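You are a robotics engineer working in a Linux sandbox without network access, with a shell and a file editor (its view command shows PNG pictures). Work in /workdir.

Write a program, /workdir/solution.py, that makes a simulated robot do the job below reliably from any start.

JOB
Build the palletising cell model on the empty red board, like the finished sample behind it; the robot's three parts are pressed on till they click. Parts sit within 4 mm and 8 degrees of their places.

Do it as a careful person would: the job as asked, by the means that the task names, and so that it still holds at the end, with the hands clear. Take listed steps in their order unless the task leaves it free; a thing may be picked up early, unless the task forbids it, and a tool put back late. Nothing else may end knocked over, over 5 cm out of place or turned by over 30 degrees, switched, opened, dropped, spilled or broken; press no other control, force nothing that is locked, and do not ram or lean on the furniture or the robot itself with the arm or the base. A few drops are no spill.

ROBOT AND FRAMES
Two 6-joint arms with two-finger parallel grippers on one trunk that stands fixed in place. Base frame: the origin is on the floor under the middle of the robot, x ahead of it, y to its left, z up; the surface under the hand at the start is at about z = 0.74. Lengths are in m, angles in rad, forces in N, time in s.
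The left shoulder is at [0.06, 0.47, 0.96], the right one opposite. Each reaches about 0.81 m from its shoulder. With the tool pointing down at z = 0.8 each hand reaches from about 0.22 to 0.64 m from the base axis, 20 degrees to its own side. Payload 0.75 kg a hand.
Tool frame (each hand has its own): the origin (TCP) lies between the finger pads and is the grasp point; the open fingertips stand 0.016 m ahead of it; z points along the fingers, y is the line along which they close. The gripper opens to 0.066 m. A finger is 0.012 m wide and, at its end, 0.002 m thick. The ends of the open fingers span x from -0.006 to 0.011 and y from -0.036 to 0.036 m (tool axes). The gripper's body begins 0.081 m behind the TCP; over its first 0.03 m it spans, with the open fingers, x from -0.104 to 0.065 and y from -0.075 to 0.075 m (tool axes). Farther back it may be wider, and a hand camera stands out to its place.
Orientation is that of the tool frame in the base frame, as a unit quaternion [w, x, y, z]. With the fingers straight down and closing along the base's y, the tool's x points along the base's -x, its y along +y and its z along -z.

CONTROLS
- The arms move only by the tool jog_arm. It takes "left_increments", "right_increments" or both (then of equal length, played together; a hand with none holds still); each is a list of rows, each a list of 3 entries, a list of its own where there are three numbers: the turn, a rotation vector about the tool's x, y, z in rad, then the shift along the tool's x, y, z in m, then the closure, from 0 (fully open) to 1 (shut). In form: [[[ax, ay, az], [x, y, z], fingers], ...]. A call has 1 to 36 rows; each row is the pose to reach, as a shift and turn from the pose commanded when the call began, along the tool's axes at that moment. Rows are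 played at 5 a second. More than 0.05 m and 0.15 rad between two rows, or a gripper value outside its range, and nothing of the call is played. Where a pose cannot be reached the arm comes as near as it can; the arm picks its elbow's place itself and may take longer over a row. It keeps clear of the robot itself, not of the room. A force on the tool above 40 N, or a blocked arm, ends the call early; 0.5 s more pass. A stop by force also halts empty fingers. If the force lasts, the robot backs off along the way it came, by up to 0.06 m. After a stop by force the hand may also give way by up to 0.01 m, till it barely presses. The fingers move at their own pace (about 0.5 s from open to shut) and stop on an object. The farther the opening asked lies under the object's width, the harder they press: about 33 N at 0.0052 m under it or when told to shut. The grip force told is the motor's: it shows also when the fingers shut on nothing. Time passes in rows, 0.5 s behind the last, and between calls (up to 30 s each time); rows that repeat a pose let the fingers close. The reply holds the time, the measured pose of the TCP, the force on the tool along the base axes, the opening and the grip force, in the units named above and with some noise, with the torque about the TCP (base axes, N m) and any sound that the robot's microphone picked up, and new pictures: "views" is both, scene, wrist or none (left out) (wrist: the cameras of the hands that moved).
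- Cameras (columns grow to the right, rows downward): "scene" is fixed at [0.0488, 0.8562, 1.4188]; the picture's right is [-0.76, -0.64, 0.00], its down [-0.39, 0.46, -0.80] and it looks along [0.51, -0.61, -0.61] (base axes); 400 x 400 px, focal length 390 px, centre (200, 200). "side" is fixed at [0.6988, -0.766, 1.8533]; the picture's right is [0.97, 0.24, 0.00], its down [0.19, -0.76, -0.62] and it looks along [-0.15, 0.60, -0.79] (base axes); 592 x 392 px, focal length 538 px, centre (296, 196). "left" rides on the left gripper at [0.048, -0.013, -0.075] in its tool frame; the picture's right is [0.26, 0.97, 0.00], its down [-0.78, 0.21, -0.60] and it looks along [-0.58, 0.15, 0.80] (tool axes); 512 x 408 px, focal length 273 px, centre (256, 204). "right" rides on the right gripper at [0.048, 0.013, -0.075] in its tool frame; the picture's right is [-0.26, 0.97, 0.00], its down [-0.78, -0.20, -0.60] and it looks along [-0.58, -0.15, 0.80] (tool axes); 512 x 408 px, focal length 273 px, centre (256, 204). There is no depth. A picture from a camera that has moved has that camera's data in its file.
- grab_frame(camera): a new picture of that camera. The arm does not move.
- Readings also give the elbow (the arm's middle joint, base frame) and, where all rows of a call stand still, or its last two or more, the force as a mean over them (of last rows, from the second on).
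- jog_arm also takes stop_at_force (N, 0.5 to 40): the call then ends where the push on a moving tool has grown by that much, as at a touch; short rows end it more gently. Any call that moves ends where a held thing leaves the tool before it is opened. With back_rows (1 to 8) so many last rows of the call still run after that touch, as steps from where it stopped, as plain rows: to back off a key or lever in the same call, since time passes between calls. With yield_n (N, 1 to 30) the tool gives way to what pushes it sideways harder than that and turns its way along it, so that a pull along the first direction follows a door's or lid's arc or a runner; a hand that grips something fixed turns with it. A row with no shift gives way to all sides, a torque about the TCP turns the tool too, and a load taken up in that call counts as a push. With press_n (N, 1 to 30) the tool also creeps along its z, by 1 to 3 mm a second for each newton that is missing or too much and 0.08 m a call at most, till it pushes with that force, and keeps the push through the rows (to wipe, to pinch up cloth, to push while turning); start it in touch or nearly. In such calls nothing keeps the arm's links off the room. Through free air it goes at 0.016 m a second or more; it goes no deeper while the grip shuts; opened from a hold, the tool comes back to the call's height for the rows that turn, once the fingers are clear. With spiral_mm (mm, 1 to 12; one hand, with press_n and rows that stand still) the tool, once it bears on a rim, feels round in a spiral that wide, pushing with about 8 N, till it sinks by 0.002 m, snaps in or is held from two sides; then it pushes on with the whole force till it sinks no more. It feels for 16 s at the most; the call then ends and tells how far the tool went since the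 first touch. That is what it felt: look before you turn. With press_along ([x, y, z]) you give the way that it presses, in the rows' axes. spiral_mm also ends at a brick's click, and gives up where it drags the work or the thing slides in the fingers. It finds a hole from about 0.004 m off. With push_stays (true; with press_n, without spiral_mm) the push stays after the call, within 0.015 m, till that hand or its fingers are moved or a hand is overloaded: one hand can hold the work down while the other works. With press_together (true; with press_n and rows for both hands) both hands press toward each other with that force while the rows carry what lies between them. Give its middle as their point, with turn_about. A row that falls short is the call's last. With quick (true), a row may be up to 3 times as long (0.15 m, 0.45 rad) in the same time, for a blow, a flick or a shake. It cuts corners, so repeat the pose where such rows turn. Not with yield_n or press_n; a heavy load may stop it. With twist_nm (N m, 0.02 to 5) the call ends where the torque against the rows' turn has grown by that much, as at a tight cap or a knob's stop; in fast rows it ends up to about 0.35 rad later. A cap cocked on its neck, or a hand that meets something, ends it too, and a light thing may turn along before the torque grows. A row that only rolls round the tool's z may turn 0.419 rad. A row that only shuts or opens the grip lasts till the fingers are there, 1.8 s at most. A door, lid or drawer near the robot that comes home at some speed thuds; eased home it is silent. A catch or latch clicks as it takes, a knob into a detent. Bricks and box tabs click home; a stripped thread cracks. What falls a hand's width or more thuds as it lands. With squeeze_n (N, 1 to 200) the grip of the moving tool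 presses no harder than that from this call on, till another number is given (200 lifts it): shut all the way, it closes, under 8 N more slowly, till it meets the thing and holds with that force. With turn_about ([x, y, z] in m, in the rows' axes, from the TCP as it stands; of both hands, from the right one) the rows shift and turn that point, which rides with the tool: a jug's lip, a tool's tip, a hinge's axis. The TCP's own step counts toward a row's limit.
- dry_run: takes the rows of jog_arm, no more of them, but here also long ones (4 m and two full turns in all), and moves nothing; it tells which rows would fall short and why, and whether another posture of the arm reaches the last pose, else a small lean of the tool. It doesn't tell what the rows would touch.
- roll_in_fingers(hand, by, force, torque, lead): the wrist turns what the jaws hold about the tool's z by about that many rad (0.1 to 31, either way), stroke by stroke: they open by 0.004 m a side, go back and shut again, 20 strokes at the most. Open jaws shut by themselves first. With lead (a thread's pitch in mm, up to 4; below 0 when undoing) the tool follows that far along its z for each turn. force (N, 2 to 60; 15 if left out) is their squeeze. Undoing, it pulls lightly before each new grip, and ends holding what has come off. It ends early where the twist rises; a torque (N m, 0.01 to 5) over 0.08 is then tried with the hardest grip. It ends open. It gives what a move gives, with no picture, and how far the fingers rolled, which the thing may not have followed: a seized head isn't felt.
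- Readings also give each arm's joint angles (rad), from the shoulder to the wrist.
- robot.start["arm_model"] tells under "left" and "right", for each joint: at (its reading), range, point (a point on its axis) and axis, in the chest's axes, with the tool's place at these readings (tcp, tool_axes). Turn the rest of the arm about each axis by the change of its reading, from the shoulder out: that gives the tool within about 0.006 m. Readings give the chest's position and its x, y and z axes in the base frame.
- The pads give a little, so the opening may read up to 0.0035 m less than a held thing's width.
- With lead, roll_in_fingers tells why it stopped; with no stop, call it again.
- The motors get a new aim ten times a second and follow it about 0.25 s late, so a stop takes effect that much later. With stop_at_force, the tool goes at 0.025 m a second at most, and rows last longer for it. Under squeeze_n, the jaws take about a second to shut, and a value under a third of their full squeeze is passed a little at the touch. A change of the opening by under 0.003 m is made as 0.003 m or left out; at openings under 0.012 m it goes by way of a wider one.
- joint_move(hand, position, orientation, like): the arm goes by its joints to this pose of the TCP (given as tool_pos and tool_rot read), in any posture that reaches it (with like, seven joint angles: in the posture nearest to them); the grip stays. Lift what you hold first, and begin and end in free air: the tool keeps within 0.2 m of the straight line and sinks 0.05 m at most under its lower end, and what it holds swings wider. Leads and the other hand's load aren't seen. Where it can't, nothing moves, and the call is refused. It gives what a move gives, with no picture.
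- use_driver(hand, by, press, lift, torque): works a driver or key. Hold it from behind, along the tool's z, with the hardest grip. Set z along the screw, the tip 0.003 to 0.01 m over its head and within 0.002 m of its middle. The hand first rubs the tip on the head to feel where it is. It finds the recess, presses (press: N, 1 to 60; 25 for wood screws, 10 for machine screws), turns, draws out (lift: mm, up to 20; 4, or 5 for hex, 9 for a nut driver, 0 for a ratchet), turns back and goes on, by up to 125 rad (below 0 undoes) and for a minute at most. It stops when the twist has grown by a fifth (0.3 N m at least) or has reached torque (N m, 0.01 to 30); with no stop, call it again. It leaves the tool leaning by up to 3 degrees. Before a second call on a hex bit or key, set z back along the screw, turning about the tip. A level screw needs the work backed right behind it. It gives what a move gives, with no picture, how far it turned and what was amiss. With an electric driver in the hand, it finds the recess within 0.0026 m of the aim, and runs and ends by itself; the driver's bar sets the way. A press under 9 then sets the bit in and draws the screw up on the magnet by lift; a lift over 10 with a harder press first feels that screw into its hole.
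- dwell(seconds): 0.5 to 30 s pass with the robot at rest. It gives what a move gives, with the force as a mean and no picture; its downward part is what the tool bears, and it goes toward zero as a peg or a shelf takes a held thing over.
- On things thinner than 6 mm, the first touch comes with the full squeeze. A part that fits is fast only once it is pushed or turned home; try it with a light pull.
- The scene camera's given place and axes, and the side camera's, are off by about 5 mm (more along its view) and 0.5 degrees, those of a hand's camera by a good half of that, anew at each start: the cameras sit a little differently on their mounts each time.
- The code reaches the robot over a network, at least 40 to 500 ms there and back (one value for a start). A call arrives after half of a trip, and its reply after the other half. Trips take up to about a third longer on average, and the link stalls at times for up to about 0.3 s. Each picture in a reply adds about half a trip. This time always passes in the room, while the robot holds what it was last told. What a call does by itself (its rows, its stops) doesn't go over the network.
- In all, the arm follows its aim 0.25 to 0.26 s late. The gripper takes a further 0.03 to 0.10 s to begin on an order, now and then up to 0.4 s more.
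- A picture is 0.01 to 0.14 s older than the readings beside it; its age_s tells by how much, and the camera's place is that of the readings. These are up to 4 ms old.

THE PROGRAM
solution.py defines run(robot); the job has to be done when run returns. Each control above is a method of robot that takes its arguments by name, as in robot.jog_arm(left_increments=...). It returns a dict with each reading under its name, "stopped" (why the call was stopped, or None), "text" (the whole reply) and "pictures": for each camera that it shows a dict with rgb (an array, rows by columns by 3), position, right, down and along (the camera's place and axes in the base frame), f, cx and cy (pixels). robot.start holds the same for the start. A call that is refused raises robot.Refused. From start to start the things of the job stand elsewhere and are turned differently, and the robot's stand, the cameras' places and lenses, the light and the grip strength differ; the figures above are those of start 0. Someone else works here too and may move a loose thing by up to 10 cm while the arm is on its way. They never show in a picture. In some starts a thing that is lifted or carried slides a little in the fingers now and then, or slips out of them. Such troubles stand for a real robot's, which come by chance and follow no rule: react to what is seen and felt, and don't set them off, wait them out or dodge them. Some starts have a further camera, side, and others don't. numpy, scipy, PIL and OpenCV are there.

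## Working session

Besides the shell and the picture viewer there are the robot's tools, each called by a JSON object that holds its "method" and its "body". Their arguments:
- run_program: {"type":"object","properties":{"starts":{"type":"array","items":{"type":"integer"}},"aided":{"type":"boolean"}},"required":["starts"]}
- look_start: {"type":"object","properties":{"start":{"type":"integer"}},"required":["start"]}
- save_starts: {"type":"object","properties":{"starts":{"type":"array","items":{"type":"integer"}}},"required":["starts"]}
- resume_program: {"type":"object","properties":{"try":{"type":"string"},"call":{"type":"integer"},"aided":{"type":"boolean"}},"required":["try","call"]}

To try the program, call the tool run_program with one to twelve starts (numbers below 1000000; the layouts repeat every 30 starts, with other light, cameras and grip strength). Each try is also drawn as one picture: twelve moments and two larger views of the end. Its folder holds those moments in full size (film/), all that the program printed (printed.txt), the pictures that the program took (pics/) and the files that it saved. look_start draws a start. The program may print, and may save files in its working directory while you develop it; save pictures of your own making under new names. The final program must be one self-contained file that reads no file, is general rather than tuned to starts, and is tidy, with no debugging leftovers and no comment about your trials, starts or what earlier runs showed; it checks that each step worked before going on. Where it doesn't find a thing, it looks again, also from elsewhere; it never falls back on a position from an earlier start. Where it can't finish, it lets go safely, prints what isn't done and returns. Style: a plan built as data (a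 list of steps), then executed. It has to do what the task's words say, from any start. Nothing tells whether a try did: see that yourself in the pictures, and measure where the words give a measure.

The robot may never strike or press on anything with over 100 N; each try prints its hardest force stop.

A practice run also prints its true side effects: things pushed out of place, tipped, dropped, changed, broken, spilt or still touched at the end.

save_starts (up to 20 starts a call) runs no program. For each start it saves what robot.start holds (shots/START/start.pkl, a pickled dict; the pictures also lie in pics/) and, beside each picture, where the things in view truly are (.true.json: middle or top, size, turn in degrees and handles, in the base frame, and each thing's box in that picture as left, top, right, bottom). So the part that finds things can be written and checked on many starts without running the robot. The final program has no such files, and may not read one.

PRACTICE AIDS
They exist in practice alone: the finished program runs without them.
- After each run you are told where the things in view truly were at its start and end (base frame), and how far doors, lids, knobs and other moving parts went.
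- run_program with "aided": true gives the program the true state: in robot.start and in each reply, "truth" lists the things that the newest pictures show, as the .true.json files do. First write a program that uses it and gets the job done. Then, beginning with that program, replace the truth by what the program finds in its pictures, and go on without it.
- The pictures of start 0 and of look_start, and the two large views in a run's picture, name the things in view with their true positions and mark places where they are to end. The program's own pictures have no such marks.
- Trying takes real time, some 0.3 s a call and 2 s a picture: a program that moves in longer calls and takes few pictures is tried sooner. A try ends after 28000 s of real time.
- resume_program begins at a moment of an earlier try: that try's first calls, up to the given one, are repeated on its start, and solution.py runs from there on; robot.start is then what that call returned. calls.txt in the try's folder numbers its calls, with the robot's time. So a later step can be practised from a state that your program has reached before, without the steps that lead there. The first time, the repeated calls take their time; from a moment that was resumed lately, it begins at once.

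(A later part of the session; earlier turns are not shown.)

```bash
cd /workdir && cat src/f_belief.py src/g_arm.py src/h_kinds.py
```

```text
# ---------------------------------------------------------------- what is believed, and how surely

def both(R):
    return np.kron(np.eye(2), R)


def lever(offset):
    """Takes a twist about one point to the same twist about a point at that offset."""
    return np.block([[np.eye(3), np.zeros((3, 3))], [-skew(offset), np.eye(3)]])


class Belief:
    """One Kalman filter over the errors of both arms, the cameras and all things."""

    def __init__(self):
        self.members, self.sizes, self.cov = [], [], np.zeros((0, 0))

    def slot(self, member):
        k = self.members.index(member)
        return sum(self.sizes[:k]) + np.arange(self.sizes[k])

    def add(self, member, cov):
        self.members.append(member)
        self.sizes.append(len(cov))
        self.cov = block_diag(self.cov, cov)

    def remove(self, member):
        rows, k = self.slot(member), self.members.index(member)
        self.cov = np.delete(np.delete(self.cov, rows, 0), rows, 1)
        del self.members[k], self.sizes[k]

    def columns(self, member, block):
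        A = np.zeros((len(block), len(self.cov)))
        A[:, self.slot(member)] = block
        return A

    def doubt(self, A):
        return A @ self.cov @ A.T

    def learn(self, A, info, pull):
        """Takes in a measurement of A @ errors, given as information matrix and vector."""
        gain = self.cov @ A.T
        temper = np.linalg.inv(np.eye(len(A)) + info @ A @ gain)
        self.cov -= gain @ temper @ info @ gain.T
        self.cov = (self.cov + self.cov.T) / 2
        for member, change in zip(self.members, np.split(gain @ temper @ pull, np.cumsum(self.sizes))):
            member.correct(change)


class Frame:
    """A pose in the belief. It rides with its parent (a hand or another frame), if it has one."""

    def __init__(self, belief, T, cov, parent=None):
        self.belief, self.parent = belief, parent
        self.local = inv(parent.pose) @ T if parent else T
        belief.add(self, both(T[:3, :3]).T @ cov @ both(T[:3, :3]))

    @property
    def pose(self):
        return self.parent.pose @ self.local if self.parent else self.local

    def correct(self, change):
        self.local = self.local @ pose(rot(change[:3]), change[3:])

    def slopes(self):
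        T = self.pose
        return self.belief.columns(self, both(T[:3, :3])) + slopes_at(self.parent, T[:3, 3])

    def attach(self, parent):
        """From now on it rides with that parent."""
        T, rows, cov = self.pose, self.belief.slot(self), self.belief.cov
        A = both(T[:3, :3]).T @ (self.slopes() - slopes_at(parent, T[:3, 3]))
        cov[rows] = A @ cov
        cov[:, rows] = cov @ A.T
        self.parent, self.local = parent, inv(parent.pose) @ T if parent else T

    def loosen(self, cov):
        """It may have moved by that much."""
        rows, R = self.belief.slot(self), both(self.pose[:3, :3])
        self.belief.cov[np.ix_(rows, rows)] += R.T @ cov @ R

    def turn(self, T):
        """It is the same pose, but counted in axes that are turned by T."""
        rows, cov, A = self.belief.slot(self), self.belief.cov, both(T[:3, :3]).T
        cov[rows] = A @ cov[rows]
        cov[:, rows] = cov[:, rows] @ A.T
        self.local = self.local @ T

    def put(self, T, cov, parent=None):
        """Forgets where it was."""
        self.belief.remove(self)
        Frame.__init__(self, self.belief, T, cov, parent)


def slopes_at(frame, point):
    """How a point that rides with the frame twists for each error in the belief."""
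    return lever(point - frame.pose[:3, 3]) @ frame.slopes() if frame else 0.0


class Calibration:
    """How the hand truly lies, given the joint readings.

    Its state: joint offsets, flex under the arm's weight, a twist of the whole arm,
    a twist of the hand, and a remainder that holds only near the last posture.
    """
    SPREAD = np.r_[[0.022] * 6, 0, 0.002, 0.004, 0.015, 0.01, 0.02, [0.035] * 3, [0.01] * 3,
                   [0.008] * 3, [0.002] * 3, [0.004] * 3, [0.001] * 3]
    REMAINDER = slice(24, 30)

    def __init__(self, belief, side):
        self.belief, self.side, self.pivot = belief, side, np.array([0.4, -0.2 * side, 0.9])
        self.state = np.zeros(30)
        belief.add(self, np.diag(self.SPREAD ** 2))

    def correct(self, change):
        self.state += change

    def frames(self):
        s = self.state
        return nudged(pose(p=self.pivot), s[12:18]) @ pose(p=-self.pivot), pose(rot(s[18:21]), s[21:24])

    def tool(self, q):
        s, (whole, hand) = self.state, self.frames()
        bent = q + s[:6] + s[6:12] * weight_torques(links(self.side, q))
        return nudged(whole @ links(self.side, bent).tool @ hand, s[self.REMAINDER])

    def slopes(self, q):
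        chain = links(self.side, q)
        J, R, whole = jacobian(chain), chain.tool[:3, :3], lever(chain.tool[:3, 3] - self.pivot)
        return self.belief.columns(self, np.hstack([J, J * weight_torques(chain), whole, both(R), np.eye(6)]))

    def postures(self, T):
        """Roughly the joint readings that put the tool at the poses T."""
        whole, hand = self.frames()
        typical = self.state[:6] + self.state[6:12] * [0, 9, 5, 0, 0.2, 0]
        return solve_joints(self.side, inv(whole) @ T @ inv(hand)) - typical

    def joints(self, T, near):
        """Exactly the joint readings that put the tool at T."""
        q = near + wrap(self.postures(T) - near)
        q = q[np.argmin(np.abs(q - near).sum(1))]
        for _ in range(3 if np.isfinite(q).all() else 0):
            J = jacobian(links(self.side, q)) * np.r_[[0.2] * 3, [1] * 3][:, None]
            miss = twist_between(self.tool(q), T) * np.r_[[0.2] * 3, [1] * 3]
            q = q + np.linalg.solve(J.T @ J + 2e-5 * np.eye(6), J.T @ miss)
        return q

    def moved_by(self, distance):
        keep = math.exp(-distance / 0.6)
        rows, cov = self.belief.slot(self)[self.REMAINDER], self.belief.cov
        self.state[self.REMAINDER] *= keep
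        cov[rows] *= keep
        cov[:, rows] *= keep
        cov[rows, rows] += (1.03 - keep ** 2) * self.SPREAD[self.REMAINDER] ** 2


# ---------------------------------------------------------------- moving an arm

SAG = np.array([0, -2.7, -1.0, -10, -5.5, -15]) * 1e-3
PLAY = np.array([2.8, 5.5, 0.5, 2.5, 3.0, 3.5]) * 1e-3
PLAY_UNDER_LOAD = np.array([0, 1.5, 1.1, 0, 0, 0]) * 1e-3
AIM_NOISE = np.array([1.3, 2.0, 3.5, 2.0, 3.0, 2.0]) * 1e-3
WORTH_MOVING = np.array([0.5, 0.8, 1.2, 1.5, 1.5, 2.5]) * 1e-3


class Arm:
    """One arm. Poses are where the tool truly is; joint play and sag are allowed for."""

    def __init__(self, robot, name, belief):
        self.robot, self.name, self.side = robot, name, SIDES[name]
        self.calibration = Calibration(belief, self.side)
        self.q, self.closure, self.heard = None, 0.0, ""
        self.lag_state, self.lag_cov = np.zeros((6, 2)), np.tile(np.eye(2) * 0.003 ** 2, (6, 1, 1))
        self.read(robot.start)
        self.aim = self.q + self.lag(self.q, 0)

    def read(self, reply):
        seven = reply[self.name + "_joint angles"]
        w, x, y, z = reply[self.name + "_tool_rot"]
        self.width = reply[self.name + "_width"]
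        self.set_reading(pose(Rotation.from_quat([x, y, z, w]).as_matrix(), reply[self.name + "_tool_pos"]),
                         np.delete(seven, 2), 0.9e-3, 0.6e-3)

    def set_reading(self, T, q, turn_noise, joint_noise):
        weight = np.r_[[1 / turn_noise] * 3, [1 / 0.12e-3] * 3]
        chain = links(self.side, q)
        J = jacobian(chain) * weight[:, None]
        q = q + np.linalg.solve(J.T @ J + np.eye(6) / joint_noise ** 2, J.T @ (weight * twist_between(chain.tool, T)))
        travelled = 0.0 if self.q is None else np.abs(q - self.q) @ [1, 1, 1, 0.5, 0.5, 0.3]
        if travelled > 0.005:
            self.calibration.moved_by(travelled)
            self.lag_cov += np.eye(2) * 0.002 ** 2 * min(1, travelled / 0.3)
        self.q = q

    @property
    def pose(self):
        return self.calibration.tool(self.q)

    def slopes(self):
        return self.calibration.slopes(self.q)

    def lag(self, q, heading):
        """How far the command has to lead each joint that moves the given way (0: rests mid-play)."""
        torque = weight_torques(links(self.side, q))
        play = PLAY + PLAY_UNDER_LOAD * np.abs(torque) + self.lag_state[:, 1]
        return SAG * torque + self.lag_state[:, 0] + heading * np.maximum(play, 0.001)

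    def learn_lag(self, lead, heading):
        surprise = lead - self.lag(self.q, heading)
        for j in np.flatnonzero(heading):
            h = np.array([1, heading[j]])
            gain = self.lag_cov[j] @ h / (h @ self.lag_cov[j] @ h + AIM_NOISE[j] ** 2)
            self.lag_state[j] += gain * np.clip(surprise[j], -0.01, 0.01)
            self.lag_cov[j] += np.eye(2) * 0.0003 ** 2 - np.outer(gain, h @ self.lag_cov[j])

    def swing(self, q):
        """Goes by the joints to the readings q."""
        heading = np.where(np.abs(q - self.q) > 0.05, np.sign(q - self.q), 0)
        aim = np.clip(q + self.lag(q, heading), JOINT_LOW + 0.005, JOINT_HIGH - 0.005)
        T = links(self.side, aim).tool
        x, y, z, w = Rotation.from_matrix(T[:3, :3]).as_quat()
        reply = self.robot.joint_move(hand=self.name, position=T[:3, 3].tolist(), orientation=[w, x, y, z],
                                      like=np.insert(aim, 2, 0).tolist())
        self.aim = aim
        self.read(reply)
        return reply

    def play(self, aims, closures=None, **options):
        """Plays commanded joint angles as rows."""
        closures = [self.closure] * len(aims) if closures is None else closures
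        back = inv(links(self.side, self.aim).tool)
        steps = [back @ links(self.side, aim).tool for aim in aims]
        rows = [[rotvec(T[:3, :3]).tolist(), T[:3, 3].tolist(), float(c)] for T, c in zip(steps, closures)]
        reply = self.robot.jog_arm(**{self.name + "_increments": rows}, **options)
        self.read(reply)
        self.closure = closures[-1]
        self.aim = self.q if "now the measured one" in reply["text"] else aims[-1]
        return reply

    def glide(self, target, step=0.012, free=True, **options):
        """Moves the tool straight to the target, and then rests each joint in the middle of its play."""
        start, q, aims = self.pose, self.q, []
        span = twist_between(start, target)
        count = int(min(30, 1 + max(norm(span[3:]) / step, norm(span[:3]) / 0.07)))
        shares = np.r_[np.arange(1, count) / count, 1 - 0.2 / count, 1]
        heading, anchor = np.zeros(6), self.q
        for share in shares:
            q = self.calibration.joints(blend(start, target, share), q)
            if not np.isfinite(q).all():
                raise Trouble("the arm cannot follow a straight line there")
            going = np.abs(q - anchor) > WORTH_MOVING
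            heading, anchor = np.where(going, np.sign(q - anchor), heading), np.where(going, q, anchor)
            aims.append(q + self.lag(q, heading))
        reply = self.play(aims + [aims[-1]] * 2 + [q + self.lag(q, 0)], **options)
        if free and not reply["stopped"]:
            self.learn_lag(aims[-1] - self.q, heading)
        return reply

    def settle(self, target, tolerance=0.0004, step=0.012, tries=5):
        """Glides to the target and corrects till the readings agree."""
        for _ in range(tries):
            miss = twist_between(self.pose, target)
            if norm(miss[3:]) + 0.08 * norm(miss[:3]) < tolerance:
                return True
            self.glide(target, step)
        return False

    def grip(self, opening):
        closure = 1 - np.clip(opening / FULL_OPENING, 0, 1)
        return self.play([self.aim] * 3, [closure] * 3)

    def look(self):
        picture = Picture(self.robot.grab_frame(camera=self.name)["pictures"][self.name])
        self.set_reading(picture.camera @ inv(nominal_mount(self.side)), self.q, 0.3e-3, 0.01)
        return picture


# ---------------------------------------------------------------- how each kind of part is held and where it goes

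PAD = np.array([0.003, 0.0, 0.008])
FINGER_ROOM = 0.014
Grasps = namedtuple("Grasps", "tools widths costs pinches")


def pinch(centre, closing, width, cost=0.0):
    """Where the pads may hold a part (mm), and how poor a hold that is."""
    return np.array(centre) * MM, unit(np.array(closing, float)), width * MM, cost


class Kind:
    """A kind of thing: its shape, the turns that leave it the same, how it rests and how it is held."""

    def __init__(self, name, pieces, paint, spins=1, pinches=(), lying=(), look_alikes=1):
        self.name, self.paint, self.pinches = name, PAINT[paint], pinches
        self.pieces, self.shape = pieces, Shape(pieces)
        self.spins = np.array([at(yaw=360 * i / spins) for i in range(spins)])
        self.look_alikes = [at(yaw=360 * i / look_alikes) for i in range(look_alikes)]
        self.round = spins > 4
        self.first_rests = (1, 2) if name.endswith("arm") else (0,)
        self.stands = name in ("wheel", "pallet", "cabinet", "base", "upper arm")
        self.rests = [self.rest_on(np.array(down, float)) for down in (-Z, *lying)]

    def rest_on(self, down):
        """The pose in which it lies on level ground, on the face of its hull nearest to that side."""
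        faces = ConvexHull(self.shape.corners).equations
        weights = [ConvexHull(piece).volume for piece in self.shape.pieces]
        mass = np.average([piece.mean(0) for piece in self.shape.pieces], 0, weights)
        faces = faces[faces[:, :3] @ down > math.cos(20 * DEG)]
        face = faces[np.argmax(faces[:, :3] @ mass + faces[:, 3] + 0.02 * faces[:, :3] @ down)]
        return pose(turn_onto(face[:3], -Z), (0, 0, -face[3]))

    def skin(self):
        return self.shape.skin(0.004)

    def load(self):
        return self.shape.skin(0.008)

    def grasps(self):
        """Tool poses in the part's frame at which nothing but the pads touches it."""
        found = []
        for k, (centre, closing, width, cost) in enumerate(self.pinches):
            down = -X if abs(closing[2]) > 0.9 else unit(closing * closing[2] - Z)
            for y, angle in itertools.product((closing, -closing)[:1 if self.round else 2], range(0, 360, 10)):
                z = rot(y * angle * DEG) @ down
                R = np.array([np.cross(y, z), y, z]).T
                tool = pose(R, centre - R @ PAD)
                x, across_pads, z = apply(inv(tool), self.skin).T
                beside_finger = (z < 0.0155) & (x < 0.009 + 0.2 * (0.0155 - z)) & (x > -0.001 - 0.35 * (0.0155 - z))
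                if not (z < -0.061).any() and np.abs(across_pads[beside_finger]).max() < width / 2 + 0.0009:
                    found.append((tool, width, cost, k))
        return Grasps(*map(np.array, zip(*found)))


def spokes(z, width, cost=0.0):
    return [pinch((0, 0, z), rot_z(a * DEG)[:, 0], width, cost) for a in range(0, 180, 15)]


BEAM = (0.982, 0, 0.191)
KINDS = {kind.name: kind for kind in (
    Kind("board", BOARD, "red"),
    Kind("fence rack", FENCE_RACK, "slate", 2),
    Kind("rod rack", ROD_RACK, "slate", 2),
    Kind("wheel", WHEEL, "cheese", 24, [pinch((0, 0, 13), Y, 41), pinch((0, 0, 16), Y, 41, 0.5),
                                        pinch((8, 0, 12), Z, 24, 1.5)], [X]),
    Kind("post", POST, "black", 24, [pinch((0, 0, z), Y, 10, cost) for z, cost in (
        (95, 0.3), (88, 0), (70, 0), (50, 0), (30, 0.3), (12, 0.5))], [X]),
    Kind("beacon", BEACON, "white", 24, [pinch((0, 0, 90), Y, 15), pinch((0, 0, 78), Y, 15)] + [
        pinch((0, 0, z), Y, 12.2, 0.3) for z in (50, 32, 14)], [X]),
    Kind("pallet", PALLET, "black", 2, [pinch((0, y, z), X, 56, abs(y) / 60 + (z - 12) / 8)
                                        for y in (0, -20, 20, -38, 38) for z in (12, 15)]
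         + [pinch((x, y, 7.8), Z, 15.6, 1.5) for x, y in ((18, 0), (0, 38))], [X, Y]),
    Kind("fence", FENCE, "yellow", 2, [pinch((x, 0, z), Y, 9, cost) for x, z, cost in (
        (0, 75, 0), (-18, 75, 0.1), (18, 75, 0.1), (-34, 75, 0.2), (34, 75, 0.2), (-35, 55, 0.4), (35, 55, 0.4),
        (-35, 32, 0.5), (35, 32, 0.5), (-33, 9, 0.5), (33, 9, 0.5), (0, 8, 0.5))], [Y]),
    Kind("cabinet", CABINET, "grey", 1, [pinch((x, 0, z), Y, 32, abs(x) / 60) for x in (0, -14, 14) for z in (72, 45, 16)]
         + [pinch((0, 0, z), X, 50, 0.2) for z in (72, 45, 16)], [X, -X, Y, -Y, Z], 2),
    Kind("base", BASE, "black", 1, spokes(27, 39.6) + [
        pinch((0, 0, 43), axis, 16, 0.8) for axis in (X, Y)] + [
        pinch((0, 0, 9), axis, 46, 1.0) for axis in (X, Y)], [X, -X, Y, -Y], 4),
    Kind("upper arm", UPPER_ARM, "cream", 1, [
        pinch((0, 0, 40), Y, 33.2, 0.2), pinch((-2, 0, 66), Y, 19.6), pinch((-4, 0, 82), Y, 19.6, 0.1),
        pinch((-6, 0, 93), Y, 19.6, 0.3), pinch((-2.7, 0, 65), BEAM, 22.6, 0.2), pinch((-5.6, 0, 80), BEAM, 22.6, 0.2),
        pinch((-7.9, 0, 92), BEAM, 22.6, 0.4), pinch((0, 0, 40), X, 26.5, 0.5), pinch((0, 0, 4), X, 31, 0.6),
        pinch((0, 0, 4), Y, 31, 0.6)] + spokes(18.3, 38.2, 0.5)[::2], [Y, -Y, X, -X]),
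    Kind("forearm", FOREARM, "cream", 1, [
        pinch((0, 0, 30.3), Y, 28.8), pinch((0, 0, 6), X, 25.9, 0.6), pinch((0, 0, 6), Y, 25.9, 0.6)] + [
        pinch((x, 0, 40.5), Y, 14.4, x / 100) for x in (48, 70, 95)] + [
        pinch((x, 0, z), (-0.03, 0, 1), width, x / 100) for x, z, width in ((48, 40.2, 15.4), (70, 40.8, 14.4), (95, 41.5, 13.3))],
        [Y, -Y, Z]),
)}

Step = namedtuple("Step", "name kind seat depth after clicks aside", defaults=((), False, (0, 0, 0)))
BASE_HEIGHT, UPPER_ARM_HEIGHT = 35.4, 101.8
UPPER_ARM_SEAT = at(*BASE_SEAT, DECK + BASE_HEIGHT)
PLAN = (
    [Step("pallet", "pallet", at(*PALLET_SEAT, DECK), 0.005)]
    + [Step(f"pallet wheel {i + 1}", "wheel", at(*PALLET_SEAT, DECK + 15.8) @ at(y=y), 0.0, ("pallet",))
       for i, y in enumerate((24, -24))]
    + [Step(f"magazine wheel {i + 1}", "wheel", at(*MAGAZINE, DECK + 15 + 24 * i), 0.0, (f"magazine wheel {i}",)[:i])
       for i in range(3)]
    + [Step("base", "base", at(*BASE_SEAT, DECK), 0.010, clicks=True)]
    + [Step(f"post {i + 1}", "post", at(*seat, DECK), 0.014, ("magazine wheel 3",), aside=(*(seat - MAGAZINE) * 0.3 * MM, 0))
       for i, seat in enumerate(POST_SEATS)]
    + [Step("beacon", "beacon", at(*BEACON_SEAT, DECK), 0.014),
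       Step("cabinet", "cabinet", at(*CABINET_SEAT, DECK), 0.010)]
    + [Step(f"fence {i + 1}", "fence", at(x, y, DECK, yaw), 0.010) for i, (x, y, yaw) in enumerate(FENCE_SEATS)]
    + [Step("upper arm", "upper arm", UPPER_ARM_SEAT, 0.012, ("base",), True),
       Step("forearm", "forearm", UPPER_ARM_SEAT @ at(-9.7, 0, UPPER_ARM_HEIGHT), 0.012, ("upper arm",), True)])
KINDS["sample"] = Kind("sample", moved(BOARD[:2] + PLINTH + [
    piece for step in PLAN for piece in moved(KINDS[step.kind].pieces, step.seat)], at(z=PLINTH_HEIGHT)), "red")
RACKS = {"fence rack": [("fence", slot) for slot in FENCE_RACK_SLOTS],
         "rod rack": list(zip(("post", "post", "post", "beacon"), ROD_RACK_SLOTS))}
LOOSE = ["board", "sample", *RACKS, *["wheel"] * 5, "cabinet", "pallet", "base", "upper arm", "forearm"]
```

```bash
cd /workdir && cat src/i_room.py src/j_routes.py src/k_world.py
```

```text
# ---------------------------------------------------------------- room for the hands

def spaced(shape, spacing):
    points = shape.skin(spacing)
    return points[shape.distance(points, 0.01) > -1e-4]


BODY = Shape(HAND_BODY)
BODY_POINTS = spaced(BODY, 0.018)
FINGER = Shape(finger_pieces(0)[:2])
FINGER_POINTS = np.vstack([FINGER.corners[:4], [p for p in spaced(FINGER, 0.005) if p[2] > -0.015],
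                           [p for p in spaced(FINGER, 0.009) if p[2] <= -0.015]])
HAND_BALLS = np.array([(0, y, -0.095, 0.042) for y in (-0.05, 0, 0.05)] + [
    (-0.075, 0, -0.106, 0.045), (0.042, 0, -0.103, 0.04), (0, 0, -0.145, 0.055), (0, 0, -0.2, 0.06)])


def opening_for(width):
    return np.minimum(width + FINGER_ROOM, FULL_OPENING)


def finger_points(opening):
    """Points on both fingers, for one opening or many."""
    one = FINGER_POINTS + np.asarray(opening)[..., None, None] / 2 * Y
    return np.concatenate([one, one * [1, -1, 1]], -2)


def apply_all(poses, points):
    return points @ poses[..., :3, :3].swapaxes(-1, -2) + poses[..., None, :3, 3]


def arm_balls(side, tools):
    """Balls (centre and radius) that cover the hand's body and the forearm, for many tool poses."""
    hand = apply_all(tools, HAND_BALLS[:, :3])
    wrist, top = hand[..., -1, :], shoulder(side)
    out = unit(wrist - top)
    half = np.linalg.norm(wrist - top, axis=-1, keepdims=True) / 2
    elbow = top + half * out + np.sqrt(np.maximum(FORE_LINK ** 2 - half ** 2, 0)) * unit(Z - out * out[..., 2:])
    forearm = wrist[..., None, :] + np.linspace(0.2, 1, 5)[:, None] * (elbow - wrist)[..., None, :]
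    return np.concatenate([hand, forearm], -2), np.r_[HAND_BALLS[:, 3], [0.05] * 5]


def balls_apart(a, b):
    gaps = np.linalg.norm(a[0][..., :, None, :] - b[0][..., None, :, :], axis=-1) - a[1][:, None] - b[1]
    return gaps.min((-1, -2))


class Relief:
    """The heights of all that stands on the table. What is above it can be reached from straight above."""
    CELL, CORNER, CELLS = 0.0015, np.array([0.1, -0.95]), np.array([700, 1270])

    def __init__(self, scene):
        top = np.zeros(self.CELLS, np.uint16)
        pieces = [apply(T, corners) for shape, T in scene for corners in shape.pieces]
        for corners in sorted(pieces, key=lambda corners: corners[:, 2].max()):
            outline_ = np.round((corners[:, :2] - self.CORNER)[:, ::-1] / self.CELL * 8).astype(np.int32)
            height = max(0, round((corners[:, 2].max() - TABLE_Z) * 1e4))
            cv2.fillConvexPoly(top, cv2.convexHull(outline_), height, cv2.LINE_8, 3)
        self.grown = [top]
        for i in range(16):
            self.grown.append(cv2.dilate(self.grown[-1], cv2.getStructuringElement(1 - i % 2, (3, 3))))

    def gap(self, points, margin):
        """How far the points are above the relief, when that is grown sideways by the margin."""
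        cells = np.clip(((points[..., :2] - self.CORNER) / self.CELL + 0.5).astype(int), 0, self.CELLS - 1)
        return points[..., 2] - TABLE_Z - 1e-4 * self.grown[round(margin / self.CELL)][cells[..., 0], cells[..., 1]]

    def body_gap(self, side, tools, margin):
        centres, radii = arm_balls(side, tools)
        under_forearm = self.gap(centres[..., -5:, :], 0.024) - radii[-5:]
        return np.minimum(self.gap(apply_all(tools, BODY_POINTS), margin).min(-1), under_forearm.min(-1))

    def is_clear(self, side, tools, carried, margin):
        """Whether the hand, with the points it carries (fingers and load), stays that far above everything."""
        return ((self.gap(apply_all(tools, carried), min(margin, 0.024)).min(-1) > margin)
                & (self.body_gap(side, tools, 0.024) > margin))


def posture_costs(arm, tools, lenient=False):
    """How awkward each tool pose is for the arm (inf: out of reach), and the joint readings for it."""
    q = arm.calibration.postures(tools)
    room = np.minimum(q - JOINT_LOW, JOINT_HIGH - q).min(-1)
    bend, pitch = q[..., 2] + arm.calibration.state[2] - ELBOW_OFFSET, np.abs(q[..., 4])
    strict = 0.0 if lenient else 1.0
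    ok = (room > 0.03 + 0.05 * strict) & (bend > 0.17 + 0.11 * strict) & (pitch > 0.15 + 0.08 * strict)
    cost = (2 * np.maximum(0.25 - room, 0) + 2 * np.maximum(0.6 - bend, 0) + 2 * np.maximum(0.6 - pitch, 0)
            + 0.15 * q[..., 3] ** 2 + 0.02 * q[..., 5] ** 2 + 0.5 * (q[..., 4] < 0))
    cost = np.where(ok, cost, np.inf)
    best = cost.argmin(-1)
    return cost.min(-1), np.take_along_axis(q, best[..., None, None], -2)[..., 0, :]


def hold_costs(arm, tools, widths, relief, lenient=False):
    """How poor it is to take or let go of a part with the tool at each pose (inf: not possible)."""
    costs = np.full(len(tools), np.inf)
    i = np.flatnonzero((tools[:, 2, 2] < -0.15) & (np.abs(tools[:, 2, 1]) < (0.42 if lenient else 0.3)))
    cost, q = posture_costs(arm, tools[i], lenient)
    higher = tools[i].copy()
    higher[:, 2, 3] += 0.035
    cost_higher, q_higher = posture_costs(arm, higher, True)
    ok = np.isfinite(cost + cost_higher) & (np.abs(q - q_higher).max(-1) < 0.8)
    i, cost = i[ok], cost[ok]
    ok = relief.body_gap(arm.side, tools[i], 0.009 if lenient else 0.012) > (0.003 if lenient else 0.007)
    i, cost = i[ok], cost[ok]
    points = apply_all(tools[i], np.concatenate([finger_points(opening_for(widths[i])), finger_points(widths[i])], -2))
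    gap = relief.gap(points, 0.0 if lenient else 0.0015).min(-1)
    tight = 0.6 * (relief.gap(points, 0.0045).min(-1) < 0) + 0.3 * (relief.body_gap(arm.side, tools[i], 0.021) < 0.015)
    tilt, camera_low = np.arccos(np.minimum(-tools[i, 2, 2], 1)), np.maximum(-tools[i, 2, 0], 0)
    cost += tight + 200 * np.maximum(0.003 - gap, 0) + 0.9 * tilt ** 2 + camera_low + 2 * np.abs(tools[i, 2, 1])
    costs[i] = np.where(gap > (-0.002 if lenient else 0.001), cost, np.inf)
    return costs


def hands_apart(giver, giver_width, taker, taker_width):
    """The least gap between two hands on one part, while one comes and the other goes; fingers count double."""
    T = inv(giver) @ taker
    slides = [T, shifted(T, -0.025 * T[:3, 2]), shifted(T, 0.025 * Z)]
    theirs = np.vstack([finger_points(opening_for(taker_width)), finger_points(taker_width)])
    theirs, body = (np.vstack([apply(S, points) for S in slides]) for points in (theirs, BODY_POINTS))
    tips = [fingers(round(w / MM)) for w in (giver_width, float(opening_for(giver_width)))]
    return min(BODY.distance(np.vstack([theirs, body]), 0.05).min(), tips[1].distance(body, 0.05).min(),
               2 * min(shape.distance(theirs, 0.025).min() for shape in tips))


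# ---------------------------------------------------------------- routes: which hand takes a part, how, and by way of what

Hold = namedtuple("Hold", "arm tool width cost")
Route = namedtuple("Route", "cost hold then", defaults=(None,))
Put = namedtuple("Put", "pose final")
Pass = namedtuple("Pass", "giver_pose taker")
TRANSFER_COST = 2.0


@functools.lru_cache(maxsize=None)
def meeting_poses(side):
    """Poses of a hand that holds a part out to the other one."""
    return np.array([pose(rot_z((90 * side + turn) * DEG) @ rot_y((90 + dip) * DEG) @ rot_z(roll * DEG), (x, y, z))
                     for x in (0.36, 0.44) for y in (-0.08, 0, 0.08) for z in (0.9, 0.98, 1.06)
                     for turn in range(-75, 31, 15) for turn in [turn * side] for dip in range(-15, 76, 15)
                     for roll in range(0, 360, 30)])


class Router:
    """Finds the cheapest way to bring a part to its place: directly, by way of the table, or from hand to hand."""

    def __init__(self, arms, kind, relief, goal, clicks):
        self.arms, self.kind, self.relief, self.goal, self.clicks = arms, kind, relief, goal, clicks
        self.all_holds = [Hold(arm, *grasp) for arm in arms for grasp in zip(*kind.grasps[:3])]
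        self.meetings = {}

    def rate(self, holds, T, lenient=False):
        """Each hold's cost with the part at T, and the turn of the part that suits it best."""
        costs, spins = np.full((len(holds), len(self.kind.spins)), np.inf), self.kind.spins
        for arm in self.arms:
            i = [k for k, hold in enumerate(holds) if hold.arm is arm]
            if i:
                tools = T @ spins @ np.array([holds[k].tool for k in i])[:, None]
                widths = np.repeat([holds[k].width for k in i], len(spins))
                costs[i] = hold_costs(arm, tools.reshape(-1, 4, 4), widths, self.relief, lenient).reshape(len(i), -1)
        return costs.min(1), spins[costs.argmin(1)]

    def picks(self, T, lenient=False):
        """The ways to pick the part up at T, best first."""
        costs, spins = self.rate(self.all_holds, T, lenient)
        return sorted([Hold(h.arm, spin @ h.tool, h.width, h.cost + cost)
                       for h, cost, spin in zip(self.all_holds, costs, spins) if cost < np.inf], key=lambda h: h.cost)

    def finishes(self, holds, lenient=False):
        """Routes by which these holds put the part straight in its place."""
        costs, spins = self.rate(holds, shifted(self.goal, 0.002 * Z), lenient)
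        if self.clicks:
            off_axis = np.array([norm(apply(hold.tool, PAD)[:2]) for hold in holds])
            costs = np.where(off_axis < 0.012, 1.5 * costs + 80 * off_axis, np.inf)
        return sorted([Route(h.cost + cost, h, Put(self.goal @ spin, True))
                       for h, cost, spin in zip(holds, costs, spins) if cost < np.inf], key=lambda route: route.cost)

    def spots(self):
        """Free and level places between the arms at which the part can stand."""
        foot = self.kind.load * [1, 1, 0]
        places = [(x, y) for x in np.arange(0.33, 0.6, 0.015) for y in np.arange(-0.21, 0.22, 0.015)]
        places.sort(key=lambda p: math.hypot(p[0] - 0.06, abs(p[1]) + 0.47))
        found = []
        for yaw in range(0, 1 if self.kind.round else 360 // len(self.kind.spins), 30):
            poses = np.array([pose(rot_z(yaw * DEG), (x, y, TABLE_Z)) for x, y in places])
            points = apply_all(poses, foot)
            highest, lowest = -self.relief.gap(points, 0.009).min(1), -self.relief.gap(points * 1.0, 0).max(1)
            poses[:, 2, 3] += highest
            taken = []
            for T in poses[(highest - lowest < 0.001) & (highest < DECK * MM + 0.002)]:
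                if len(taken) < (12 if self.kind.round else 4) and all(norm(T[:3, 3] - U[:3, 3]) > 0.04 for U in taken):
                    taken.append(T)
            found += taken
        return found

    def by_table(self, holds, onward, lenient):
        best = Route(np.inf, None)
        holds, onward = varied(holds, 16), varied(onward, 16)
        for T in self.spots() if self.kind.stands and onward else ():
            second = self.rate([route.hold for route in onward], T)[0] + [route.cost for route in onward]
            if second.min() + holds[0].cost + TRANSFER_COST < best.cost:
                first, spins = self.rate(holds, T, lenient)
                first += [hold.cost for hold in holds]
                i, cost = first.argmin(), first.min() + second.min() + TRANSFER_COST
                if cost < best.cost:
                    best = Route(cost, holds[i], Put(T @ spins[i], False))
        return best

    def meeting(self, giver, taker):
        """The giver's best tool pose for a handover, and its cost."""
        if giver.arm not in self.meetings:
            poses = meeting_poses(giver.arm.side)
            costs = posture_costs(giver.arm, poses)[0] + 3 * (poses[:, 2, 3] - 0.9)
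            self.meetings[giver.arm] = poses[costs < 2], costs[costs < 2]
        poses, costs = self.meetings[giver.arm]
        theirs = poses @ (inv(giver.tool) @ taker.tool)
        their_costs, q = posture_costs(taker.arm, theirs)
        costs = costs + their_costs
        carried = np.vstack([finger_points(FULL_OPENING), apply(inv(giver.tool), self.kind.load)])
        for i in np.argsort(costs)[:min(60, np.isfinite(costs).sum())]:
            back, their_back = (T @ pose(p=-0.06 * Z) for T in (poses[i], theirs[i]))
            their_back_cost, back_q = posture_costs(taker.arm, their_back, True)
            mine, others = arm_balls(giver.arm.side, poses[i]), arm_balls(taker.arm.side, theirs[i])
            if (np.isfinite(their_back_cost + posture_costs(giver.arm, back, True)[0]) and np.abs(back_q - q[i]).max() < 1
                    and balls_apart(mine, (others[0][-6:], others[1][-6:])) > 0.03
                    and balls_apart((mine[0][-6:], mine[1][-6:]), others) > 0.03
                    and self.relief.is_clear(giver.arm.side, np.array([poses[i], back]), carried, 0.022).all()
                    and self.relief.is_clear(taker.arm.side, np.array([theirs[i], their_back]),
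                                             finger_points(FULL_OPENING), 0.022).all()):
                return poses[i], costs[i]
        return None, np.inf

    def by_air(self, holds, onward, lenient, patience=400):
        best = Route(np.inf, None)
        spins = self.kind.spins[::3 if self.kind.round else 1]
        takers = [(route.hold._replace(tool=spin @ route.hold.tool), route.cost) for route in onward for spin in spins]
        if not takers:
            return best
        a, b = np.array([hold.tool for hold in holds]), np.array([hold.tool for hold, _ in takers])
        facing = a[:, :3, 2] @ b[:, :3, 2].T
        apart = np.linalg.norm(apply_all(a, PAD[None]) - apply_all(b, PAD[None])[:, 0], axis=2)
        other = np.array([hold.arm.side for hold in holds])[:, None] != [hold.arm.side for hold, _ in takers]
        costs = np.add.outer([hold.cost for hold in holds], [cost for _, cost in takers]) + TRANSFER_COST
        costs = np.where(other & (facing < 0.4) & (apart > 0.018), costs + 0.5 * (facing + 1), np.inf)
        order = np.argsort(costs, axis=None)[:min(20000, np.isfinite(costs).sum())]
        for i, j in zip(*np.unravel_index(order, costs.shape)):
            if costs[i, j] + 0.3 > best.cost or patience <= 0:
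                break
            giver, taker = holds[i], takers[j][0]
            bodies = [(apply(hold.tool, HAND_BALLS[:, :3]), HAND_BALLS[:, 3]) for hold in (giver, taker)]
            if balls_apart(*bodies) < 0.012:
                continue
            gap, patience = hands_apart(giver.tool, giver.width, taker.tool, taker.width), patience - 1
            if gap > (0.016 if lenient else 0.022):
                T, cost = self.meeting(giver, taker)
                cost, patience = cost + costs[i, j] + 20 * max(0.04 - gap, 0), patience - 8
                if cost < best.cost:
                    best = Route(cost, giver, Pass(T, taker))
        return best

    def route(self, holds, lenient=False):
        """The best route that begins with one of these holds; its cost is inf if there is none."""
        best = (self.finishes(holds, lenient) + [Route(np.inf, None)])[0]
        if not holds or best.cost < holds[0].cost + TRANSFER_COST + 0.5:
            return best
        onward = self.finishes(self.all_holds)
        options = [best, self.by_table(holds, onward, lenient), self.by_air(holds, onward, lenient)]
        return min(options, key=lambda route: route.cost)


def varied(options, count):
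    """The best few holds (or routes) for each arm that are not much alike."""
    chosen = []
    for option in options:
        hold = getattr(option, "hold", option)
        rivals = [h for h in (getattr(o, "hold", o) for o in chosen) if h.arm is hold.arm]
        if len(rivals) < count and all(np.abs(h.tool - hold.tool)[:3].max(0) @ [1, 0, 1, 20] > 0.3 for h in rivals):
            chosen.append(option)
    return chosen


# ---------------------------------------------------------------- the things on the table, as seen

TABLE_X, TABLE_Y = (0.22, 0.95), (-0.72, 0.74)
ON_THE_LEVEL = spread([0.15 * DEG, 0.15 * DEG, 20 * DEG], [0.05, 0.05, 0.2 * MM])
AS_IT_LIES = spread([2 * DEG, 2 * DEG, 20 * DEG], [0.05, 0.05, 1 * MM])
AS_IT_FELL = spread([8 * DEG, 8 * DEG, 20 * DEG], [0.05, 0.05, 4 * MM])
Find = namedtuple("Find", "quality thing view guess cov match")


class Thing(Frame):
    def __init__(self, belief, kind, T=np.eye(4), cov=ON_THE_LEVEL, parent=None):
        super().__init__(belief, T, cov, parent)
        self.kind, self.lost, self.fallen = kind, parent is None, False
        self.evidence = np.zeros(len(kind.look_alikes))

    @property
    def known(self):
        return not self.lost and getattr(self.parent, "known", True)

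    @property
    def way_known(self):
        """Whether it is sure which way round it lies."""
        return len(self.evidence) == 1 or self.evidence[0] > self.evidence[1:].max() + 25


class View(Frame):
    """A picture, with the pose that its camera had and the hands that may show in it."""

    def __init__(self, picture, camera, arms):
        super().__init__(camera.belief, camera.pose, np.zeros((6, 6)), camera)
        self.attach(None)
        self.picture, self.arm = picture, camera.parent
        picture.camera = self.local
        self.hands = [(shape, inv(self.local) @ arm.pose) for arm in arms
                      for shape in (fingers(round(arm.width / MM)), BODY)[:1 if arm is self.arm else 2]]

    def correct(self, change):
        super().correct(change)
        self.picture.camera = self.local

    def hands_shown(self):
        return [(shape, self.local @ T) for shape, T in self.hands]

    def shows(self, thing, margin=5):
        pixel, depth = self.picture.project(apply(thing.pose, thing.kind.shape.middle[None]))
        return depth[0] > 0.02 and self.picture.inside(pixel, margin)[0]


def in_the_way(picture, shape, T, scene):
    """Those of the scene that may lie before or behind the shape in the picture."""
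    def cone(shape, T):
        to = apply(T, shape.middle) - picture.camera[:3, 3]
        return unit(to), math.asin(shape.radius / norm(to)) if shape.radius < norm(to) else math.pi

    way, width = cone(shape, T)
    cones = [cone(*other) for other in scene]
    return [other for other, (w, a) in zip(scene, cones) if math.acos(min(1, w @ way)) < a + width + 0.1]


class World:
    """Takes pictures, finds the things in them and keeps their poses in step with what is seen."""

    def __init__(self, robot):
        self.belief, self.views, self.cameras = Belief(), [], {}
        self.arms = [Arm(robot, name, self.belief) for name in SIDES]
        self.things = [Thing(self.belief, KINDS[name]) for name in LOOSE]
        self.board = self.things[0]
        in_slot = spread([0.5 * DEG, 0.5 * DEG, 0.5 * DEG], [0.5 * MM, 0.5 * MM, 0.4 * MM])
        self.things += [Thing(self.belief, KINDS[name], slot, in_slot, rack)
                        for rack in self.things for name, slot in RACKS.get(rack.kind.name, ())]

    def mount_camera(self, arm, pictures):
        mount = find_mount(arm.side, pictures)
        self.cameras[arm] = Frame(self.belief, arm.pose @ mount, spread(0.15 * DEG, 0.3 * MM), arm)

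    def look(self, arm):
        self.views.append(View(arm.look(), self.cameras[arm], self.arms))
        if len(self.views) > 10:
            self.belief.remove(self.views.pop(0))
        return self.views[-1]

    def scene(self, but=()):
        return [(thing.kind.shape, thing.pose) for thing in self.things if thing.known and thing not in but]

    def riders(self, thing):
        return [other for other in self.things if other.parent is thing and not other.lost]

    def slopes_in(self, view, thing):
        return thing.slopes() - slopes_at(view, thing.pose[:3, 3])

    def around(self, thing, view):
        return in_the_way(view.picture, thing.kind.shape, thing.pose, self.scene([thing]) + view.hands_shown())

    def match(self, thing, view, slack=spread(0.2 * DEG, 0.3 * MM)):
        """Fits the thing to the picture, within what is known and the slack."""
        T, shape = thing.pose, thing.kind.shape
        cov = 2 * self.belief.doubt(self.slopes_in(view, thing)) + slack
        distance = max(norm(apply(T, shape.middle) - view.pose[:3, 3]), shape.radius)
        tilt = cov[0, 0] + cov[1, 1] + (0 if thing.kind.round else cov[2, 2])
        blur = math.sqrt(np.trace(cov[3:, 3:]) + tilt * shape.radius ** 2) * view.picture.f / distance
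        return fit(view.picture, shape, T, cov, self.around(thing, view), int(np.clip(3 * blur, 6, 24)))

    def learn(self, thing, view, match):
        self.belief.learn(self.slopes_in(view, thing), match.info, match.pull)
        if not thing.way_known:
            poses = [thing.pose @ turn for turn in thing.kind.look_alikes]
            thing.evidence += colour_evidence(view.picture, thing.kind.shape, poses, self.around(thing, view))
            best = thing.evidence.argmax()
            thing.turn(thing.kind.look_alikes[best])
            thing.evidence = np.roll(thing.evidence, -best)

    def sight(self, thing, view):
        """Learns from the picture where the thing is, if it shows well there."""
        if thing.known and view.shows(thing, -100 if thing is self.board else 5):
            match = self.match(thing, view)
            if match.share > 0.42 and match.count > 15:
                self.learn(thing, view, match)
                return match
        return None

    def lose(self, thing, fallen=False):
        thing.put(thing.pose, ON_THE_LEVEL)
        thing.lost, thing.fallen = True, thing.fallen or fallen
        thing.evidence[:] = 0

    def whole(self, thing):
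        """The thing's shape with all that rides on it."""
        riders = [piece for rider in self.riders(thing) for piece in moved(rider.kind.pieces, rider.local)]
        return Shape(thing.kind.pieces + riders) if riders else thing.kind.shape

    def leads(self, view, thing, shape):
        """Patches in the picture that may be this thing, with a measure of how promising they are."""
        picture, found = view.picture, []
        paint = PAINT["yellow"] if PAINT["yellow"] in shape.paint and shape.radius < 0.15 else thing.kind.paint
        for patch in view.backdrop.blobs(paint):
            place = picture.on_level(patch.mean(0)[None], TABLE_Z + 0.01)[0]
            scale = norm(place - picture.camera[:3, 3]) / picture.f
            area = len(patch) * scale ** 2 / shape.radius ** 2
            margin = shape.radius + shape.high.max()
            if (0.04 < area < 6 and scale < 0.003 and TABLE_X[0] - 0.03 < place[0] < TABLE_X[1] + margin
                    and TABLE_Y[0] < place[1] < TABLE_Y[1]):
                rim = cv2.dilate(cv2.fillPoly(np.zeros_like(view.backdrop.paints), [cv2.convexHull(patch)], 1), np.ones((11, 11)))
                cut = (rim * view.backdrop.covered).any() or not picture.inside(patch, 3).all()
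                found.append((min(area, 0.8) / scale * (0.4 if cut else 1), patch))
        return found

    def examine(self, view, thing, shape, patch):
        """The best fit of the lost thing to a patch of the picture."""
        picture, kind = view.picture, thing.kind
        pixel, others = patch.mean(0)[None], self.scene() + view.hands_shown()
        on_deck = self.board.known and (np.abs(apply(inv(self.board.pose), picture.on_level(
            pixel, TABLE_Z + 0.025))[0, :2]) < self.board.kind.shape.high[0, :2]).all()
        level = TABLE_Z + (DECK * MM if on_deck else 0)
        rests = kind.rests if thing.fallen else [kind.rests[i] for i in kind.first_rests]
        guesses = []
        for rest in rests:
            upright = rest[2, 2] > 0.9
            for yaw in range(0, (1 if kind.round else 360 // len(kind.spins)) if upright and shape is kind.shape else 360, 10):
                T = pose(rot_z(yaw * DEG), level * Z) @ rest
                middle = apply(T, shape.middle)
                guesses.append(shifted(T, picture.on_level(pixel, middle[2])[0] - middle))
        size = shape.radius * picture.f / norm(apply(guesses[0], shape.middle) - picture.camera[:3, 3])
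        shrink = 4 if size > 110 else 2 if size > 45 else 1
        backdrop = view.backdrop if shrink == 1 else Backdrop(picture, others, shrink)
        reach = max(0.6 * size, np.abs(patch - pixel).max() - 0.5 * size)
        tried, best = [], Find(0, thing, view, None, None, None)
        scored = backdrop.slide(shape, guesses, int(reach / shrink) + 2)
        for score, _, T in scored:
            if len(tried) == 3 or score < 0.75 * scored[0][0] or score <= 0:
                break
            if any(norm(twist_between(T, U)[:3]) < 25 * DEG for U in tried):
                continue
            tried += [T]
            T = backdrop.slide(shape, [T @ pose(rot(T[2, :3] * a * DEG)) for a in (-4, 0, 4)], 6)[0][2]
            cov = AS_IT_FELL if thing.fallen else ON_THE_LEVEL if T[2, 2] > 0.999 else AS_IT_LIES
            seen = cov + self.belief.doubt(slopes_at(view, T[:3, 3]))
            match = fit(picture, shape, T, seen, in_the_way(picture, shape, T, others), 24 if shrink > 2 else 12)
            colours = (backdrop.slide(shape, [match.pose], 1) + [(0, 0)])[0][1]
            quality = match.share * math.sqrt(max(colours, 0)) * match.count / (match.count + 3)
            if quality > best.quality and self.has_room(thing, shape, match.pose):
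                best = Find(quality, thing, view, T, cov, match)
        return best

    def has_room(self, thing, shape, T):
        """Whether the thing would lie on the table there, and not inside another."""
        x, y, _ = apply(T, shape.middle)
        points = apply(T, (shape.low + shape.high) / 2)
        return (TABLE_X[0] < x < TABLE_X[1] and TABLE_Y[0] < y < TABLE_Y[1]
                and not any((other.distance(apply(inv(U), points), 0.01) < -0.004).mean() > 0.3 for other, U in self.scene()))

    def accept(self, find, views):
        thing = find.thing
        thing.put(find.guess, find.cov)
        thing.lost = False
        self.learn(thing, find.view, find.match)
        for view in views:
            if view is not find.view:
                self.sight(thing, view)
            view.backdrop = None

    def search(self, thing, views, least=0.3):
        """Looks for a lost thing in the pictures; tells whether it was found."""
        shape, leads, finds = self.whole(thing), [], []
        for view in views:
            view.backdrop = Backdrop(view.picture, self.scene() + view.hands_shown())
            leads += [(promise, view, patch) for promise, patch in self.leads(view, thing, shape)]
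        for _, view, patch in sorted(leads, key=lambda lead: -lead[0])[:8]:
            finds.append(self.examine(view, thing, shape, patch))
            if finds[-1].quality > 0.5:
                break
        self.finds = finds
        best = max(finds, key=lambda find: find.quality, default=None)
        if best and best.quality > least:
            self.accept(best, views)
        return not thing.lost
```

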